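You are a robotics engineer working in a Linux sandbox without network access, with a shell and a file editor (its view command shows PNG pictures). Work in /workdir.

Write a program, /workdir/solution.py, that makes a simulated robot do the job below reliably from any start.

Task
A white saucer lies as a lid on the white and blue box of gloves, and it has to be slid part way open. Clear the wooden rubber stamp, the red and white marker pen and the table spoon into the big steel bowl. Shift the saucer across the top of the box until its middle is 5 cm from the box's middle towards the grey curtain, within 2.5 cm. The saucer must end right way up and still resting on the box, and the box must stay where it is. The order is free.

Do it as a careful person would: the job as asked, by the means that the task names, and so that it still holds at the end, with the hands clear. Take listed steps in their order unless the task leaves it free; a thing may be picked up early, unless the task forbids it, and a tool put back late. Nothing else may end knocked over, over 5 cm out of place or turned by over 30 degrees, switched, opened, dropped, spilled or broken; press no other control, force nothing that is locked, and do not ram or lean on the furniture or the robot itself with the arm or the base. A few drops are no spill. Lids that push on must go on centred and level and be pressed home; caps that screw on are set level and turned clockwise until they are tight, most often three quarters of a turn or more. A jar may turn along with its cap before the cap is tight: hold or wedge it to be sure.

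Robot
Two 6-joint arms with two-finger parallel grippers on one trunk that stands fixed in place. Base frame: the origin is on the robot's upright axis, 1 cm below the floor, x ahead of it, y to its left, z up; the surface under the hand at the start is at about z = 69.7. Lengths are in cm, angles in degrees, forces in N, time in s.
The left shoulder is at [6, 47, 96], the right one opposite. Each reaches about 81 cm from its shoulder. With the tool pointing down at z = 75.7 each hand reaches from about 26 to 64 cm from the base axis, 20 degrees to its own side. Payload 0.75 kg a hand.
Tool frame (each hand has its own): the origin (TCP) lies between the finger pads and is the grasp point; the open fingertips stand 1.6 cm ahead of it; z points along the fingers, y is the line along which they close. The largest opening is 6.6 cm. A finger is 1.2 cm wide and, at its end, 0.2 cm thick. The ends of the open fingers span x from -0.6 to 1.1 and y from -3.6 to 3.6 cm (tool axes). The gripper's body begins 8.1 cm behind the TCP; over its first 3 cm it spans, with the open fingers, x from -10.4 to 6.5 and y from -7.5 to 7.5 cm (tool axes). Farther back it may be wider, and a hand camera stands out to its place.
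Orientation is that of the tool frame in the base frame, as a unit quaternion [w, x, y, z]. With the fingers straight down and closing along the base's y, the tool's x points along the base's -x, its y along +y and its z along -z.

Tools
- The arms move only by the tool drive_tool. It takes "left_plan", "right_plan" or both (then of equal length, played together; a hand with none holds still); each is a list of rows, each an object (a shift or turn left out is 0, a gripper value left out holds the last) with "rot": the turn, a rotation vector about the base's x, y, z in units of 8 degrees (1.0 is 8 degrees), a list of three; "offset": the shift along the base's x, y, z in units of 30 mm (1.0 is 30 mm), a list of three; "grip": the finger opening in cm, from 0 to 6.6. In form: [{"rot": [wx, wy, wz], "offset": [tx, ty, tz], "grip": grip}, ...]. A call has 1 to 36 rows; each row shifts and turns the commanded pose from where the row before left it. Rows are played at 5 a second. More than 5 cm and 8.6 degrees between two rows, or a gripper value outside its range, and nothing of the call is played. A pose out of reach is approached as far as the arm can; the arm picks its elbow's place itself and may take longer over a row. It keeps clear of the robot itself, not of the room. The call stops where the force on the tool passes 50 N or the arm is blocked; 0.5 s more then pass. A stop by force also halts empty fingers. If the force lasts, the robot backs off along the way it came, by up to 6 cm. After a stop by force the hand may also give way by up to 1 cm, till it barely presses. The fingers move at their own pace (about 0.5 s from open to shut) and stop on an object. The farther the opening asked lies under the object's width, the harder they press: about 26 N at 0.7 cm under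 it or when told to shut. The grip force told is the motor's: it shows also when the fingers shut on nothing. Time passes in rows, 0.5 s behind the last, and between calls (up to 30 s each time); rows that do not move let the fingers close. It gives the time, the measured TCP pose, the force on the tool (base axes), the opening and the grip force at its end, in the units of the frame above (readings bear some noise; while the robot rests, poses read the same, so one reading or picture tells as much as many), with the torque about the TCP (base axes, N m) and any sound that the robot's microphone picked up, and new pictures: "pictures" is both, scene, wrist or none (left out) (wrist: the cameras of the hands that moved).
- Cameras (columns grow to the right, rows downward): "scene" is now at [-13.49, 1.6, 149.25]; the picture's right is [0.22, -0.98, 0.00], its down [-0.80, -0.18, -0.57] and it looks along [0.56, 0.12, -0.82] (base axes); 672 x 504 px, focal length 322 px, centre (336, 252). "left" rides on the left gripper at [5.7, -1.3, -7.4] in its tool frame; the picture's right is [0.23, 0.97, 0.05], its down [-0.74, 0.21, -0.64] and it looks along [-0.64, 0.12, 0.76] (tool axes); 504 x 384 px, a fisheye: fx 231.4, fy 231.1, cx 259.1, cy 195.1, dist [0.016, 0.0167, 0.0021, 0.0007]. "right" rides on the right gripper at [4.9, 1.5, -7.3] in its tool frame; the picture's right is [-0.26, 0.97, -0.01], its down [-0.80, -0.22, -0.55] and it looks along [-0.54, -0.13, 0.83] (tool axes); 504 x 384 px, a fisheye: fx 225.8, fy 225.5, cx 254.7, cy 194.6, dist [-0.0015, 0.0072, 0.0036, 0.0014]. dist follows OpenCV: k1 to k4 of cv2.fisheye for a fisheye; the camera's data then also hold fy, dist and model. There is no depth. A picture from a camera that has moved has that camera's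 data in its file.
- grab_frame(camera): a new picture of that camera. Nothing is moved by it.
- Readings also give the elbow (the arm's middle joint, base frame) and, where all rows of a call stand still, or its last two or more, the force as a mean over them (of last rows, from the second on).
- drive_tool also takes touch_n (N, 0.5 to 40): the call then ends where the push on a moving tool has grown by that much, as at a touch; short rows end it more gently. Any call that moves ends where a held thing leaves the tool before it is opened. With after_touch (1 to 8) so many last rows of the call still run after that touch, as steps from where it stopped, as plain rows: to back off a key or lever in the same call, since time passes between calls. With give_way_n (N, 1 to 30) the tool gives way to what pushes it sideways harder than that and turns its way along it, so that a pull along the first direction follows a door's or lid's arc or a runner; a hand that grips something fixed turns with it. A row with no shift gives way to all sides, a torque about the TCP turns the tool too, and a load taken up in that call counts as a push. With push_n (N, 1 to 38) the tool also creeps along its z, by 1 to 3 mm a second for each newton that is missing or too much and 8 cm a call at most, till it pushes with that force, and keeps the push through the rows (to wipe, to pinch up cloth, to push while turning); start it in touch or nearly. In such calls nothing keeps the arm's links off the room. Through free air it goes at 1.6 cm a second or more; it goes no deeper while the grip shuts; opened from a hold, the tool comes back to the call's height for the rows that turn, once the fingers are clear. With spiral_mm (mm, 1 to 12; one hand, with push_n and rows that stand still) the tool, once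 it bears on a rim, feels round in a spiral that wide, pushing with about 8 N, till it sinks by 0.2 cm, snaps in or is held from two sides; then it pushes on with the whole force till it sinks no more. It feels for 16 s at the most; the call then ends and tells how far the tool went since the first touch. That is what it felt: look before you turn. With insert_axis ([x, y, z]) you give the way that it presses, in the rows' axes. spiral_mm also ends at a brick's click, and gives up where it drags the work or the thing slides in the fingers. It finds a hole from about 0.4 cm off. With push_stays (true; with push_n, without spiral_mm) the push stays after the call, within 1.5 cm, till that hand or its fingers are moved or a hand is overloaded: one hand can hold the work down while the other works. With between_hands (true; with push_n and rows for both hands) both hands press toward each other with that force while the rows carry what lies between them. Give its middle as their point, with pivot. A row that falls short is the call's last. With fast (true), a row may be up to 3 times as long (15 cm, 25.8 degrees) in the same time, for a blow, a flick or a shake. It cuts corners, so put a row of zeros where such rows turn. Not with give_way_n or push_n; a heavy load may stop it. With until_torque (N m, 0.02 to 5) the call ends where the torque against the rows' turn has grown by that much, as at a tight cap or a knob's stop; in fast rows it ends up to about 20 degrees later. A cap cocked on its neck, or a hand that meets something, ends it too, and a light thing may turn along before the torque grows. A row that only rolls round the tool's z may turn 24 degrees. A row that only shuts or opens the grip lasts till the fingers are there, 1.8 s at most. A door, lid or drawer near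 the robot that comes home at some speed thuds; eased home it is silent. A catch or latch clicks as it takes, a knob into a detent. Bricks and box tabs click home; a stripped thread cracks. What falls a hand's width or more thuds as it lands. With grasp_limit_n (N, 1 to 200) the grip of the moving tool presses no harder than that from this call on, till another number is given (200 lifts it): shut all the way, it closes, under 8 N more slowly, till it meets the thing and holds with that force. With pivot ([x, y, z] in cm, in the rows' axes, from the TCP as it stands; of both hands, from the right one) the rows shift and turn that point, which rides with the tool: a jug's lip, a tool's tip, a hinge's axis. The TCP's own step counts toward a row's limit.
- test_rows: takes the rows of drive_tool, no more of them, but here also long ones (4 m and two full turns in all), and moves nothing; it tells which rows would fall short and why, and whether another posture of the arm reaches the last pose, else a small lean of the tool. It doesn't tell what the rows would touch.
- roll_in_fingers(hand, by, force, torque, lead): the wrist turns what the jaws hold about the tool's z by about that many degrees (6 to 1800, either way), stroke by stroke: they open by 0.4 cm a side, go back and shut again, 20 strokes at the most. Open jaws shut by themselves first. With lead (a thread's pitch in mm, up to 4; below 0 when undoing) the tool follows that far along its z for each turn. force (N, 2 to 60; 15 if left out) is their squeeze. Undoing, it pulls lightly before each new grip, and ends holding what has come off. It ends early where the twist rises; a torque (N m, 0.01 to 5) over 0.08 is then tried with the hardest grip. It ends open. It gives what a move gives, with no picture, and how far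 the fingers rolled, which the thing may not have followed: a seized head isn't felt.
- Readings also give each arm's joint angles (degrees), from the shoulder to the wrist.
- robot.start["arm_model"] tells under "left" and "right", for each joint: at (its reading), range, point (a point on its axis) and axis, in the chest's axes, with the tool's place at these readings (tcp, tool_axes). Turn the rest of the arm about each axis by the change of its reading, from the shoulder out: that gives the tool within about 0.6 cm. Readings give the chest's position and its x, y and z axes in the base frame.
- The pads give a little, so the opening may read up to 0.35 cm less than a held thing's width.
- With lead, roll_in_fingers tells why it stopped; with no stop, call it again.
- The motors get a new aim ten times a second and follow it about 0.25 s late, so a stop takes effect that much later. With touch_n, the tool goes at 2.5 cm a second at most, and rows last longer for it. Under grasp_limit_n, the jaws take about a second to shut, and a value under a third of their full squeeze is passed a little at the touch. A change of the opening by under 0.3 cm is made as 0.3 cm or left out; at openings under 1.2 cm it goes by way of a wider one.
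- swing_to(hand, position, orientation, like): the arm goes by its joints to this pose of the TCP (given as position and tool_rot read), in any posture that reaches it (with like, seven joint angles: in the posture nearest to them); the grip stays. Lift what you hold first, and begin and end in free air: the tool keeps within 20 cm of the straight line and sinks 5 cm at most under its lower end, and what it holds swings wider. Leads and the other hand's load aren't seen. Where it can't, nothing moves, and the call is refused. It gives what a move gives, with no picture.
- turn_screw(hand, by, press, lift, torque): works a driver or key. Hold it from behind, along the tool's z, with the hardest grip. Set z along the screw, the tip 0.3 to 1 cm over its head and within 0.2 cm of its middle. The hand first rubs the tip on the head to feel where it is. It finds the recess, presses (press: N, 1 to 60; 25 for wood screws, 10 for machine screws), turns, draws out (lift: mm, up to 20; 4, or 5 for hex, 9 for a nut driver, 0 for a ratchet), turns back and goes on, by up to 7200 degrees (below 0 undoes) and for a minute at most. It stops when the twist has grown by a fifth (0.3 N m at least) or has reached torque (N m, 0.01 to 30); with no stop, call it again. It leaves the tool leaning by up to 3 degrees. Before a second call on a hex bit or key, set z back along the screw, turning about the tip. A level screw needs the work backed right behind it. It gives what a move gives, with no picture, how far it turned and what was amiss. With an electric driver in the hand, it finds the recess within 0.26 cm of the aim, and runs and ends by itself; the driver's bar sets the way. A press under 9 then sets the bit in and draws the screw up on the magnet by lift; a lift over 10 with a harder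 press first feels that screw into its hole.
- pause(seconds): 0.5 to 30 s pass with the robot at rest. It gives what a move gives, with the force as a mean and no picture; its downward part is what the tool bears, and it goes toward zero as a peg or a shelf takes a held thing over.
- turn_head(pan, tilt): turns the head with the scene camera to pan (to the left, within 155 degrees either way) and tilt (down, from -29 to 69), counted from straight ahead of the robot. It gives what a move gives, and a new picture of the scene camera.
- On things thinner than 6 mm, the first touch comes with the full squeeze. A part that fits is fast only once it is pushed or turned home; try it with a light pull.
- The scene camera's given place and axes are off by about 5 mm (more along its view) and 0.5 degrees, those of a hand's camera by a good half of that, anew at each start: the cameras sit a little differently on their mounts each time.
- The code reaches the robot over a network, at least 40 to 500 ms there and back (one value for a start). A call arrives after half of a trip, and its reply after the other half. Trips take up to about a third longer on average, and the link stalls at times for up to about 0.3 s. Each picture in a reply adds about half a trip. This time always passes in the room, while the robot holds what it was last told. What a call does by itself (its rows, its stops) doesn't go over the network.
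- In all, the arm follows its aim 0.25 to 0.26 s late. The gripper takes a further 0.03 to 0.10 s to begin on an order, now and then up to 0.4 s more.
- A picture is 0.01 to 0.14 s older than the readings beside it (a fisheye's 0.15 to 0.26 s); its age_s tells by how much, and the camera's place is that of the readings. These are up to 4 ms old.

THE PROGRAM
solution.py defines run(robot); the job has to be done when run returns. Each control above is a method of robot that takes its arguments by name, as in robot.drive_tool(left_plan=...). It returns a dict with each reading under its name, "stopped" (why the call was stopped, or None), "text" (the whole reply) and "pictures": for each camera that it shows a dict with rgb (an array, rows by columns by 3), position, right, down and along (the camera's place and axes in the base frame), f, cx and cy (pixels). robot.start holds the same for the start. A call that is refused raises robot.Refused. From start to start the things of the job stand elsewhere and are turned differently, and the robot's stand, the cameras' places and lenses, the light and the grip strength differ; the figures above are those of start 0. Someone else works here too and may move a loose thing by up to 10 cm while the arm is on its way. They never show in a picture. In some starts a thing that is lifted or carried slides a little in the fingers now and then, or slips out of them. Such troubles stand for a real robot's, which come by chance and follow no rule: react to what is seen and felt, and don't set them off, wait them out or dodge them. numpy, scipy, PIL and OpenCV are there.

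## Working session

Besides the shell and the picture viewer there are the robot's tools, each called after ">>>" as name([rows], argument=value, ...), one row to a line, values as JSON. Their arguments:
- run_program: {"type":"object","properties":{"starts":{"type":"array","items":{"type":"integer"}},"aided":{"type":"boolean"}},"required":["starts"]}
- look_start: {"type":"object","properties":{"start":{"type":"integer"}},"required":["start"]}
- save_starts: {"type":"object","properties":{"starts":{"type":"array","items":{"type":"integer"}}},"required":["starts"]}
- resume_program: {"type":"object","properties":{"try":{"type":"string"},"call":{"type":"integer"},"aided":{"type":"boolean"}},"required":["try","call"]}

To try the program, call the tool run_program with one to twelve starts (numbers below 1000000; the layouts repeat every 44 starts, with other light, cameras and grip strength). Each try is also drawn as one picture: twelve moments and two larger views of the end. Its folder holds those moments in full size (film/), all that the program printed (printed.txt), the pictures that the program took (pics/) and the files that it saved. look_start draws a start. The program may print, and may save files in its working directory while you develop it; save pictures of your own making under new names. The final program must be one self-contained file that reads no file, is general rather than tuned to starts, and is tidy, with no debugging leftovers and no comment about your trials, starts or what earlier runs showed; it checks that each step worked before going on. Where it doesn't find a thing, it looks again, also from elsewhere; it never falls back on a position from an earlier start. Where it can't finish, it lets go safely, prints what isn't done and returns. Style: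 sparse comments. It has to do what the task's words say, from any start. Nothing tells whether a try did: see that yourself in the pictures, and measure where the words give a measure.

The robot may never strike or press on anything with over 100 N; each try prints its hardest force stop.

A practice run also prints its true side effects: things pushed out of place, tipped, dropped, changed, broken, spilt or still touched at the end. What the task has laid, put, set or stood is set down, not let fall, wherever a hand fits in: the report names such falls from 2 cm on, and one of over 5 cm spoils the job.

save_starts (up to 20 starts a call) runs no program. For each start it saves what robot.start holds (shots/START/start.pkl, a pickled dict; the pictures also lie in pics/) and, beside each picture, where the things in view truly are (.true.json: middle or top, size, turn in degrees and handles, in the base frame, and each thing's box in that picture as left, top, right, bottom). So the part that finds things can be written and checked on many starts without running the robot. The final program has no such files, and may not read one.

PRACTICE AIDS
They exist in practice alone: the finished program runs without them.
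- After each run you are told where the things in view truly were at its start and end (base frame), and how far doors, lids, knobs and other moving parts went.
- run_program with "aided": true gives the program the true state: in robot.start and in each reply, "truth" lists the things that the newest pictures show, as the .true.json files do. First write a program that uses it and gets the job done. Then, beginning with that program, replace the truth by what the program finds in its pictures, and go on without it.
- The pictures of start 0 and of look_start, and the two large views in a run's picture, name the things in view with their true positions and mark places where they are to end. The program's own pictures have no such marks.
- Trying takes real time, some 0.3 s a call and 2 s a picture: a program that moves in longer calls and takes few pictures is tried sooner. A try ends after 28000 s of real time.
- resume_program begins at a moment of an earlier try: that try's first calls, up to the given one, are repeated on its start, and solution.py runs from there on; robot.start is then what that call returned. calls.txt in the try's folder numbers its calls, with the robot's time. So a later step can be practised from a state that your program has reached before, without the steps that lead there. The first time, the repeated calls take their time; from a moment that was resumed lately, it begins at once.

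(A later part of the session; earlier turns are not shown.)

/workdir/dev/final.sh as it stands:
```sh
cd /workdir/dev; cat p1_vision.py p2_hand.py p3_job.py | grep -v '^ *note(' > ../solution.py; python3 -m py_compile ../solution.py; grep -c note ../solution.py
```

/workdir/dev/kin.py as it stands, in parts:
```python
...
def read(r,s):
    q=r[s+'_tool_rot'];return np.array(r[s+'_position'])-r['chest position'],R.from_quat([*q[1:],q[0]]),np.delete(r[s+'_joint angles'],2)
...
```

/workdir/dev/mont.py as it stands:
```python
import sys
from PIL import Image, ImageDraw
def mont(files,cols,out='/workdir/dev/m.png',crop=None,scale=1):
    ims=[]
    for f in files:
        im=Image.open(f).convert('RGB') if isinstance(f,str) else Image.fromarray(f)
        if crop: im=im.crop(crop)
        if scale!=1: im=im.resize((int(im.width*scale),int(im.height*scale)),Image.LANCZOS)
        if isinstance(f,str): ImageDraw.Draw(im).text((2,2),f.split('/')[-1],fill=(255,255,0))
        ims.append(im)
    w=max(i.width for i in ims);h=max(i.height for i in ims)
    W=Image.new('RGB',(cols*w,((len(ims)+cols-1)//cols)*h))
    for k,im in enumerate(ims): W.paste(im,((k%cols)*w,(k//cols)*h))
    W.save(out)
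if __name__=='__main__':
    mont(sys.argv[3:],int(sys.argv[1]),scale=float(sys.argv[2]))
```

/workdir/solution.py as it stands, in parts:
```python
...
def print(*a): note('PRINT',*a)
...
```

```bash
cd /workdir/dev; cat p1_vision.py
```

```text
"""Clear the stamp, marker and spoon into the steel bowl, then slide the saucer part way open."""
from dataclasses import dataclass, replace

import cv2
import numpy as np
from scipy.spatial.transform import Rotation

# Nominal sizes in cm; their common scale and the table's height are measured at run time.
FLOOR, TABLE_H = 1.0, 67.6
BOX = np.array([20.5, 11.6, 6.3])
SAUCER_R, SAUCER_H = 6.2, 1.65
BOWL_R = np.array([5.2, 7.0, 9.0, 10.7, 12.45])
BOWL_H = np.array([0.4, 1.7, 4.0, 7.0, 11.8])
TUB_FOOT_R, TUB_R, TUB_H = 9.5, 12.3, 23.0
KNOB_R, KNOB_H = 1.45, 5.95
PROPPED, PROPPED_H = {'spoon, handle up': -35, 'spoon, handle down': 33}, 5.0  # leaning on the box: pitch, middle

EDGE_BINS = 12
UNSEEN = np.float32(0.4)
CLOTH, SOLID, RED, WOOD, WHITE, METAL = range(EDGE_BINS, EDGE_BINS + 6)


def heading(deg):
    return np.array([np.cos(np.radians(deg)), np.sin(np.radians(deg))])


def bearing(v):
    return np.degrees(np.arctan2(v[1], v[0]))


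def turned(xy, deg):
    c, s = heading(deg)
    return np.asarray(xy, float) @ np.array([[c, s], [-s, c]])


def wrap(deg, period=360):
    return (deg + period / 2) % period - period / 2


def norm(v):
    return np.linalg.norm(v, axis=-1)


def ramp(v, low, high):
    return np.clip((v - low) / (high - low), 0, 1)


def span(reach, step):
    n = int(round(reach / step))
    return np.arange(-n, n + 1) * step


# ---------------------------------------------------------------- how the things look
# A model is a table of rows (x, y, z, weight, cue); the cue is a colour class or,
# below EDGE_BINS, the direction of an edge's normal.

def patch(xy, z, cue, weight):
    xy = np.asarray(xy, float)
    one = np.ones(len(xy))
    return np.c_[xy, z * one, weight / len(xy) * one, cue * one]


def outline(xy, z, weight):
    along = np.gradient(np.asarray(xy, float), axis=0)
    return patch(xy, z, (bearing(along.T) + 90) % 180 / 180 * EDGE_BINS % EDGE_BINS, weight)


def oval(rx, n, x=0.0, ry=None, arc=(0, 360)):
    a = arc[0] + (np.arange(n) + 0.5) / n * (arc[1] - arc[0])
    return heading(a).T * [rx, ry or rx] + [x, 0]


def line(a, b, n):
    return np.linspace(a, b, n)


def mirrored(xy):
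    return np.r_[xy, xy * [1, -1]]


def frame(a, b, n):
    return np.r_[mirrored(line((-a, b), (a, b), n)), line((a, -b), (a, b), n), line((-a, -b), (-a, b), n)]


def sides(xy, z, weight):
    return np.r_[outline(xy, z, weight / 2), outline(xy * [1, -1], z, weight / 2)]


def propped(rows, pitch):
    """The spoon's rows with one end on the table and the other raised."""
    x, z = turned(rows[:, [0, 2]] - [0, 0.8], pitch).T
    return np.c_[x, rows[:, 1], z + PROPPED_H, rows[:, 3:]]


def box_model():
    """As seen from the robot, with the near end face in view."""
    a, b, h = BOX / [2, 2, 1]
    side, near, far = line((-a, b), (a, b), 14), line((-a, 1 - b), (-a, b - 1), 8), line((a, -b), (a, b), 8)
    return np.r_[sides(side, h, 0.25), outline(near, h, 0.15), outline(near, 0, 0.1), outline(far, h, 0.1),
                 patch(frame(a - 0.6, b - 0.6, 7), h, SOLID, 0.1), patch(near + [0.8, 0], h, WHITE, 0.05),
                 patch(near, 1.2, SOLID, 0.08), patch(near - [0.8, 0], 0, CLOTH, 0.07),
                 patch(np.r_[mirrored(side + [0, 1]), far + [1, 0]], h, CLOTH, 0.1)]


def marker_model():
    z = 0.85
    cap, body = line((2.3, 0.4), (6, 0.4), 5), line((-5.1, 0.35), (1.3, 0.35), 6)
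    return np.r_[patch(mirrored(cap), z, RED, 0.3), patch([(-6.05, -0.25), (-6.05, 0.25)], z, RED, 0.15),
                 patch(mirrored(body), z, WHITE, 0.15), patch(mirrored(cap + [0, 0.85]), z, RED, -0.2),
                 sides(cap + [0, 0.45], z, 0.14), sides(body + [0, 0.45], z, 0.1),
                 sides(line((-6.2, 0.7), (-5.8, 0.7), 2), z, 0.06),
                 np.concatenate([outline([(x, -0.3), (x, 0.3)], z, 0.025) for x in (-6.45, -5.6, 1.8, 6.45)])]


def spoon_model():
    x = np.linspace(-8.3, 2.5, 13)
    half = np.interp(x, [-8.3, -5, 0], [0.55, 0.43, 0.27])
    z = np.interp(x, [-9, -5, -1, 2.5], [0.1, 0.45, 1.1, 1.6])
    return np.r_[sides(np.c_[x, half], z, 0.35), outline(oval(2.87, 16, 6.05, 1.8, (-160, 160)), 1.05, 0.27),
                 outline(oval(0.5, 3, -8.5, arc=(110, 250)), z[0], 0.05),
                 patch(np.c_[x, 0 * x], z, METAL, 0.17), patch(oval(2.0, 10, 6.05, 1.1), 1.05, METAL, 0.18),
                 patch(oval(3.7, 10, 6.05, 2.6, (-130, 130)), 1.05, METAL, -0.15),
                 patch(np.r_[mirrored(np.c_[x, half + 0.8][::2]), [(-9.9, 0)]], 0.7, METAL, -0.15)]


def stamp_model():
    return np.r_[outline(oval(KNOB_R, 16), KNOB_H, 0.25), patch(oval(KNOB_R - 0.4, 8), KNOB_H, WOOD, 0.35),
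                 patch(oval(KNOB_R + 0.6, 10), KNOB_H, WOOD, -0.25),
                 sides(line((-2.5, 1.4), (2.5, 1.4), 6), 1.8, 0.15),
                 outline(line((2.85, -1), (2.85, 1), 3), 1.8, 0.05),
                 outline(line((-2.85, -1), (-2.85, 1), 3), 1.8, 0.05),
                 patch(frame(2.4, 1.0, 3), 1.8, WOOD, 0.35), patch(frame(3.7, 2.2, 4), 1.5, WOOD, -0.25)]


def fallen_stamp_model():
    z, knob = 1.45, 2.25
    block = frame(0.45, 2.4, 4) - [2.6, 0]
    beside = mirrored(np.array([(-0.7, 2.3), (-2.6, 3.7), (-4.7, 1), (-4.7, 2.5), (0, 1.8)]))
    return np.r_[outline(oval(KNOB_R, 10, knob, arc=(-130, 130)), z, 0.2),
                 outline(line((-3.6, -2.5), (-3.6, 2.5), 5), z, 0.1), sides(line((-3.3, 2.9), (-2.1, 2.9), 2), z, 0.08),
                 patch(oval(KNOB_R - 0.4, 8, knob), z, WOOD, 0.25), patch(block, z, WOOD, 0.3),
                 patch(line((-1.5, 0), (0.5, 0), 3), z, WOOD, 0.12),
                 patch(np.r_[oval(KNOB_R + 0.6, 8, knob, arc=(-120, 120)), beside], z, WOOD, -0.5)]


def tub_model():
    wall = [patch(oval(TUB_FOOT_R - 1 + (TUB_R - TUB_FOOT_R) * k, 14), TUB_H * k, SOLID, 0.12)
            for k in (0.05, 0.3, 0.6)]
    return np.r_[outline(oval(TUB_FOOT_R, 20, arc=(70, 250)), 0.3, 0.3), outline(oval(TUB_R, 30), TUB_H, 0.2),
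                 np.concatenate(wall), patch(oval(TUB_FOOT_R + 1.2, 12, arc=(90, 220)), 0, CLOTH, 0.14)]


def bowl_model():
    r, h = BOWL_R[-1], BOWL_H[-1]
    return np.r_[outline(oval(r, 60), h, 0.6), patch(oval(r - 1, 30), h, SOLID, 0.25),
                 patch(oval(r + 1, 30), h, CLOTH, 0.15), outline(oval(BOWL_R[0], 20), BOWL_H[0], 0.1)]


def saucer_model():
    return np.r_[outline(oval(SAUCER_R, 48), SAUCER_H, 0.7), patch(oval(SAUCER_R - 0.7, 24), SAUCER_H, WHITE, 0.3)]


def fingertips_model():
    return np.r_[sides(line((-0.5, 3.3), (0.1, 3.3), 6), 0, 0.5), sides(line((-0.55, 3.45), (-0.25, 4.3), 6), 0, 0.5)]


MODELS = {
    'box': box_model(), 'saucer': saucer_model(), 'tub': tub_model(), 'fingertips': fingertips_model(),
    'marker': marker_model(), 'spoon': spoon_model(), 'stamp': stamp_model(), 'fallen stamp': fallen_stamp_model(),
    'bowl': bowl_model(), 'bowl floor': outline(oval(BOWL_R[0], 40), BOWL_H[0], 1.0),
    **{form: propped(spoon_model(), pitch) for form, pitch in PROPPED.items()},
}


@dataclass
class Sighting:
    model: str
    xy: np.ndarray
    z: float  # of the surface that it rests on
    yaw: float = 0.0
    score: float = 0.0
    match: float = 0.0  # the score's share of what the part in view could reach

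    def points(self, local):
        return np.c_[self.xy + turned(local[:, :2], self.yaw), self.z + local[:, 2]]


def greenness(rgb):
    r, g, b = np.log(rgb + 2).transpose(2, 0, 1)
    return (g - 0.7 * r - 0.3 * b) * ramp(g - b, -0.1, 0.0) * ramp(g - r, 0.0, 0.08)


class View:
    """One picture, in which models are looked for on level planes."""

    def __init__(self, picture, shift=0.0):
        self.lens = picture
        self.position = np.asarray(picture['position'], float) + shift
        self.axes = np.array([picture['right'], picture['down'], picture['along']], float).T
        self.rgb = cv2.GaussianBlur(np.asarray(picture['rgb'], np.float32), (0, 0), 0.6)
        self.shown = np.ones(self.rgb.shape[:2], np.float32)
        darkest, brightest = self.rgb.min(2), self.rgb.max(2)
        pale = self.rgb[(darkest > 0.7 * brightest) & (darkest > 90) & (brightest < 250)]
        if len(pale) > 200:
            self.rgb /= np.median(pale / pale.mean(1, keepdims=True), axis=0)
        green = greenness(self.rgb)[brightest > 20]
        self.cloth_green = np.median(green[green > 0.12]) if (green > 0.12).sum() > 500 else 0.35

    def project(self, points):
        lens = self.lens
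        c = (np.asarray(points) - self.position) @ self.axes
        if 'dist' in lens:
            r = norm(c[..., :2]) + 1e-9
            angle = np.arctan2(r, c[..., 2])
            gain = angle * np.polyval([*lens['dist'][::-1], 1], angle ** 2) / r
        else:
            gain = 1 / np.maximum(c[..., 2], 1e-3)
        pixels = c[..., :2] * gain[..., None] * [lens['f'], lens.get('fy', lens['f'])]
        return (pixels + [lens['cx'], lens['cy']]).astype(np.float32)

    def brightness(self, points):
        """On a logarithmic scale; NaN outside the picture."""
        return np.log(cv2.remap(self.rgb[..., 1], self.project(points), None, cv2.INTER_LINEAR, borderValue=np.nan) + 6)

    def hide(self, points):
        hull = cv2.convexHull(np.round(self.project(points)).astype(np.int32))
        cv2.fillConvexPoly(self.shown, hull, 0)

    def cues(self, low, size, z, cell, slack):
        """Edge and colour maps of a level plane, indexed [cue, x, y]."""
        x, y = np.meshgrid(*(low[i] + cell * np.arange(size[i]) for i in (0, 1)), indexing='ij')
        pixels = self.project(np.stack([x, y, np.full_like(x, z)], -1))
        rgb = cv2.remap(self.rgb, pixels, None, cv2.INTER_LINEAR, borderMode=cv2.BORDER_REPLICATE)
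        shown = cv2.remap(self.shown, pixels, None, cv2.INTER_NEAREST)

        r, g, b = np.log(rgb + 6).transpose(2, 0, 1)
        cloth = ramp(greenness(rgb) / self.cloth_green, 0.3, 0.65)
        red = ramp(r - g - 0.4 * (g - b).clip(0), 0.25, 0.45)
        wood = ramp(r - b, 0.22, 0.4) * ramp(g - b, 0.03, 0.15) * ramp(r - g, -0.02, 0.06) * (1 - red)
        plain = (1 - cloth) * (1 - red) * (1 - wood)
        light = rgb.min(2)
        light = light / max(np.percentile(light, 97), 100)
        slim = cv2.morphologyEx(cloth, cv2.MORPH_CLOSE, np.ones((int(4 / cell) | 1,) * 2))
        metal = plain * np.maximum(ramp(-light, -0.75, -0.5), slim)
        colours = [cloth, 1 - cloth, red, wood, plain * ramp(light, 0.45, 0.7), metal]

        pixel = (self.position[2] - z) / self.lens['f'] / cell
        sigma = max(0.7, 0.5 * pixel)
        smooth = cv2.GaussianBlur(np.sqrt(rgb + 10), (0, 0), sigma) * 100 * max(1.0, pixel)
        dy, dx = (cv2.Sobel(smooth, -1, i, 1 - i, scale=1 / 8) for i in (1, 0))
        best = np.hypot(dx, dy).argmax(2)[..., None]
        dx, dy = (np.take_along_axis(d, best, 2)[..., 0] for d in (dx, dy))
        edge = (cv2.Canny(dy.astype(np.int16), dx.astype(np.int16), 8, 22, L2gradient=True) > 0) & (shown > 0)
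        normal = np.degrees(np.arctan2(dy, dx))
        edges = []
        for k in range(EDGE_BINS):
            fits = edge & (np.abs(wrap(normal - k * 180 / EDGE_BINS, 180)) < 18)
            far = cv2.distanceTransform((~fits).astype(np.uint8), cv2.DIST_L2, 5)
            edges.append(np.exp(-0.5 * (np.minimum(far, 100) * cell / slack) ** 2))
        colours = [cv2.GaussianBlur(c, (0, 0), 0.5 * slack / cell) for c in colours]
        return np.where(shown > 0, edges + colours, UNSEEN).astype(np.float32)

    def scan(self, name, centre, reach, step, trials, allowed=None):
        """The best place of a model near centre for each trial (z, scale, yaw)."""
        model, eye = MODELS[name], self.position
        shifts = [span(r, step) for r in np.broadcast_to(reach, 2)]
        level = np.mean([z + scale * model[:, 2].mean() for z, scale, _ in trials])

        def spots(z, scale, yaw):
            xy = centre + turned(model[:, :2] * scale, yaw)
            zoom = (eye[2] - level) / (eye[2] - z - model[:, 2:3] * scale).clip(3)
            return [eye[i] + (xy[:, i:i + 1] + shifts[i] - eye[i]) * zoom for i in (0, 1)]

        places = [spots(*trial) for trial in trials]
        cell = min(step, 0.25)
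        low = np.min([[p.min() for p in place] for place in places], 0) - 1
        high = np.max([[p.max() for p in place] for place in places], 0) + 1
        slack = max(step, 1.2 * (eye[2] - level) / self.lens['f'], 0.15)
        cues = self.cues(low, np.ceil((high - low) / cell).astype(int), level, cell, slack)
        grid = centre + np.stack(np.meshgrid(*shifts, indexing='ij'), -1)
        barred = 10.0 * ~allowed(grid) if allowed else 0
        found = []
        for (z, _, yaw), place in zip(trials, places):
            cue = model[:, 4]
            cue = np.where(cue < EDGE_BINS, np.round(cue + yaw / 180 * EDGE_BINS) % EDGE_BINS, cue)
            rows, cols = (np.round((place[i] - low[i]) / cell).astype(int) for i in (0, 1))
            values = cues[cue.astype(int)[:, None, None], rows[:, :, None], cols[:, None, :]]
            score = np.tensordot(model[:, 3].astype(np.float32), values, 1) - barred
            i, j = np.unravel_index(score.argmax(), score.shape)
            weights = model[:, 3] * (values[:, i, j] != UNSEEN)
            match = weights @ values[:, i, j] / max(weights.clip(0).sum(), 0.5 * model[:, 3].clip(0).sum())
            found.append(Sighting(name, grid[i, j], z, yaw, score[i, j], match if score[i, j] > -5 else 0))
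        return found

    def find(self, guess, scale, reach, turn=0, allowed=None, stretch=0):
        """Look for a model within reach (cm) and turn (degrees) of a guess: coarsely, then finely."""
        stages = (reach, 0.4, span(turn, 5), [0]), (0.8, 0.07, span(min(turn, 5), 1), span(stretch, 0.025))
        for reach, step, turns, growths in stages:
            trials = [(guess.z, scale * (1 + g), guess.yaw + t) for t in turns for g in growths]
            guess = best_of(self.scan(guess.model, guess.xy, reach, step, trials, allowed))
        return guess


def best_of(sightings):
    return max(sightings, key=lambda s: s.score)
```

```bash
cd /workdir/dev; python3 tl.py 032_start22 66 86 | cut -c1-260; cat pic.py; ls ../runs/032_start22/pics | sed -n 1,80p | grep png | tr '\n' ' '
```

```text
67 grasps l [[inf, inf], [inf, inf], [inf, inf], [inf, inf]]
67 grasps r [[9.5, 17.1], [14.1, 17.4], [13.0, 17.8], [10.4, 17.9], [15.8, 19.4], [25.9, 22.8], [39.9, 26.4]]
67 plan marker r [-4.3 42.5  8.6 14.7  0. ] 9.55
67 approach [ 0.04  0.13 -0.01]
69 far <marker 57.0,-85.4 z84.2 y38 s0.86 m0.86>
71 near <marker 57.4,-85.1 z84.2 y42 s0.88 m0.88> [ 53.14 -87.08  89.05] 4.44
76 step 0.22 2.00
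77 step 0.47 1.30
78 step 0.38 0.40
79 step 0.32 1.00
80 step 0.22 1.50
81       TRUE spoon [47.6, -69.9, 84.5] yaw 44.0 tilt 2 [83.2, 85.8]
81 step 0.08 3.80
82       TRUE spoon [59.0, -60.4, 77.9] yaw 45.0 tilt 14 [76.4, 79.3]
82 step 0.02 5.20
83 eased -0.01 2.30
83 down 0.03 [0.28 0.01 0.03] [ 53.82 -88.26  84.64  42.    -3.44  16.66]
84 grip 1.66 31.10 [ 0.22  0.04 -0.02]
84 lift [0.5  1.15]
85       TRUE marker [58.0, -84.4, 90.3] yaw 42.0 tilt 1 [89.3, 91.3]
85 lifted 1.66
85 bowl plan [-7.48 -3.88] [ 67.03 -66.73  85.45  91.71 -13.85  20.15] 17.72 0.00
86       TRUE marker [71.9, -57.6, 98.7] yaw 88.0 tilt 21 [95.7, 101.8]
# pic.py run cols scale call...
import sys,glob,pickle
from mont import mont
run,cols,sc,*ns=sys.argv[1:];L=pickle.load(open(glob.glob('/workdir/runs/'+run)[0]+'/log.pkl','rb'));n=0;ims=[]
for name,k,r in L:
    if name=='note':continue
    if name!='start':n+=1
    if str(n) in ns: ims+=[p['rgb'] for p in r['pictures'].values()]
mont(ims,int(cols),scale=float(sc))
000_left.png 000_right.png 000_scene.png 004_scene.png 005_scene.png 006_scene.png 007_scene.png 025_right.png 028_scene.png 031_right.png 033_right.png 043_right.png 045_right.png 050_scene.png 052_scene.png 054_scene.png 056_scene.png 058_scene.png 060_scene.png 062_scene.png 064_scene.png 066_scene.png 068_scene.png 077_scene.png 080_right.png 083_right.png 085_right.png 103_right.png 105_right.png 108_scene.png 110_scene.png 112_scene.png 114_scene.png 116_scene.png 118_scene.png 120_scene.png 127_scene.png 129_right.png 132_right.png 134_right.png 
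```

View /workdir/runs/032_start22/film.png

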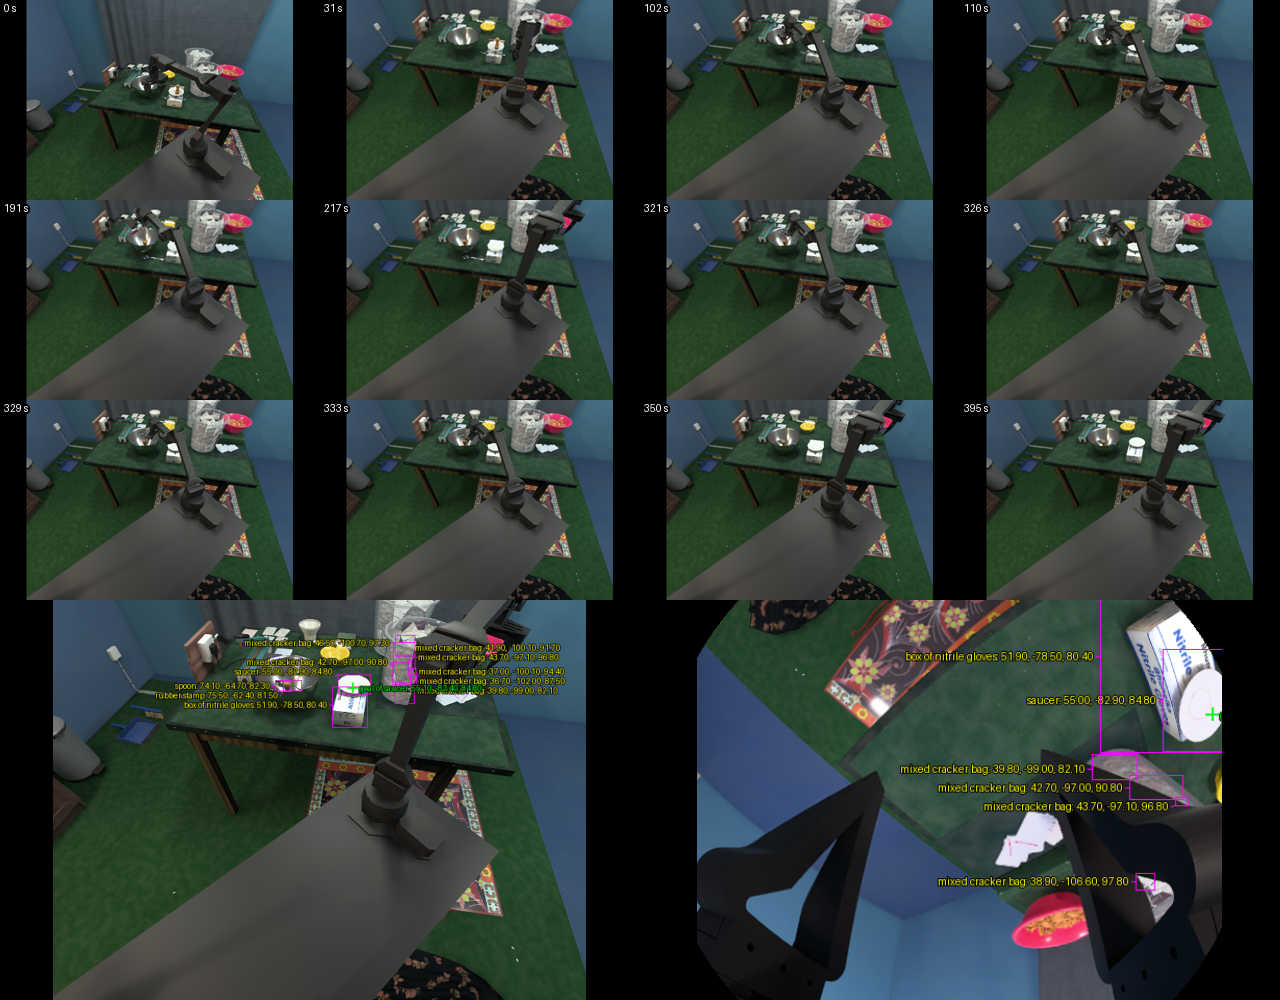

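```bash
cd /workdir/dev; python3 - <<'E'
import pickle,numpy as np
L=pickle.load(open('../runs/032_start22/log.pkl','rb'));n=0;lastm=None
for name,k,r in L:
    if name=='note':continue
    if name!='start':n+=1
    if 79<=n<=82: print(n,r['right_position'],r['right_elbow'],r['left_position'],r['right_contact_force'],[t['centre'] for t in r['truth'] if t['name']=='spoon'])
    for t in r.get('truth',[]):
        if t['name']=='marker pen': lastm=(n,t['centre'])
        if t['name']=='steel mixing bowl': lastb=(n,t['centre'])
print(lastm,lastb)
E
sh final.sh; cd ..; awk 'length>120' solution.py | wc -l; wc -l solution.py; python3 -m pyflakes solution.py 2>&1 | head; python3 - <<'E'
import ast,re,collections
src=open('/workdir/solution.py').read();t=ast.parse(src)
words=collections.Counter(re.findall(r'[A-Za-z_]\w*',src))
for n in ast.walk(t):
    if isinstance(n,(ast.FunctionDef,ast.ClassDef)) and words[n.name]<2: print('unused def',n.name)
    if isinstance(n,ast.FunctionDef):
        st={x.id for x in ast.walk(n) if isinstance(x,ast.Name) and isinstance(x.ctx,ast.Store)}|{a.arg for a in n.args.args}
        ld={x.id for x in ast.walk(n) if isinstance(x,ast.Name) and isinstance(x.ctx,ast.Load)}
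        u=st-ld-{'_','self'}
        if u: print(n.name,u)
for n in t.body:
    if isinstance(n,ast.Assign):
        for x in ast.walk(n):
            if isinstance(x,ast.Name) and isinstance(x.ctx,ast.Store) and words[x.id]<2: print('unused const',x.id)
E
grep -n "truth\|open(\|pickle\|sleep" solution.py
```

```text
79 [54.06, -87.37, 86.46] [28.82, -63.79, 107.49] [26.86, 42.02, 112.61] [-18.4, 13.9, 1.0] [[46.8, -70.5, 84.7]]
80 [54.1, -87.44, 86.24] [28.81, -63.89, 107.41] [26.86, 42.02, 112.61] [-14.4, 12.1, 1.5] [[46.8, -70.5, 84.7]]
81 [54.11, -87.49, 86.16] [28.81, -63.9, 107.3] [26.86, 42.02, 112.61] [-19.1, 16.2, 3.8] [[47.6, -69.9, 84.5]]
82 [54.2, -87.59, 86.14] [28.8, -63.89, 107.21] [26.86, 42.02, 112.61] [-17.6, 13.9, 5.2] [[59.0, -60.4, 77.9]]
(188, [72.2, -63.2, 79.6]) (208, [73.8, -62.7, 83.5])
0
0
1516 solution.py
python3.13: No module named pyflakes
```

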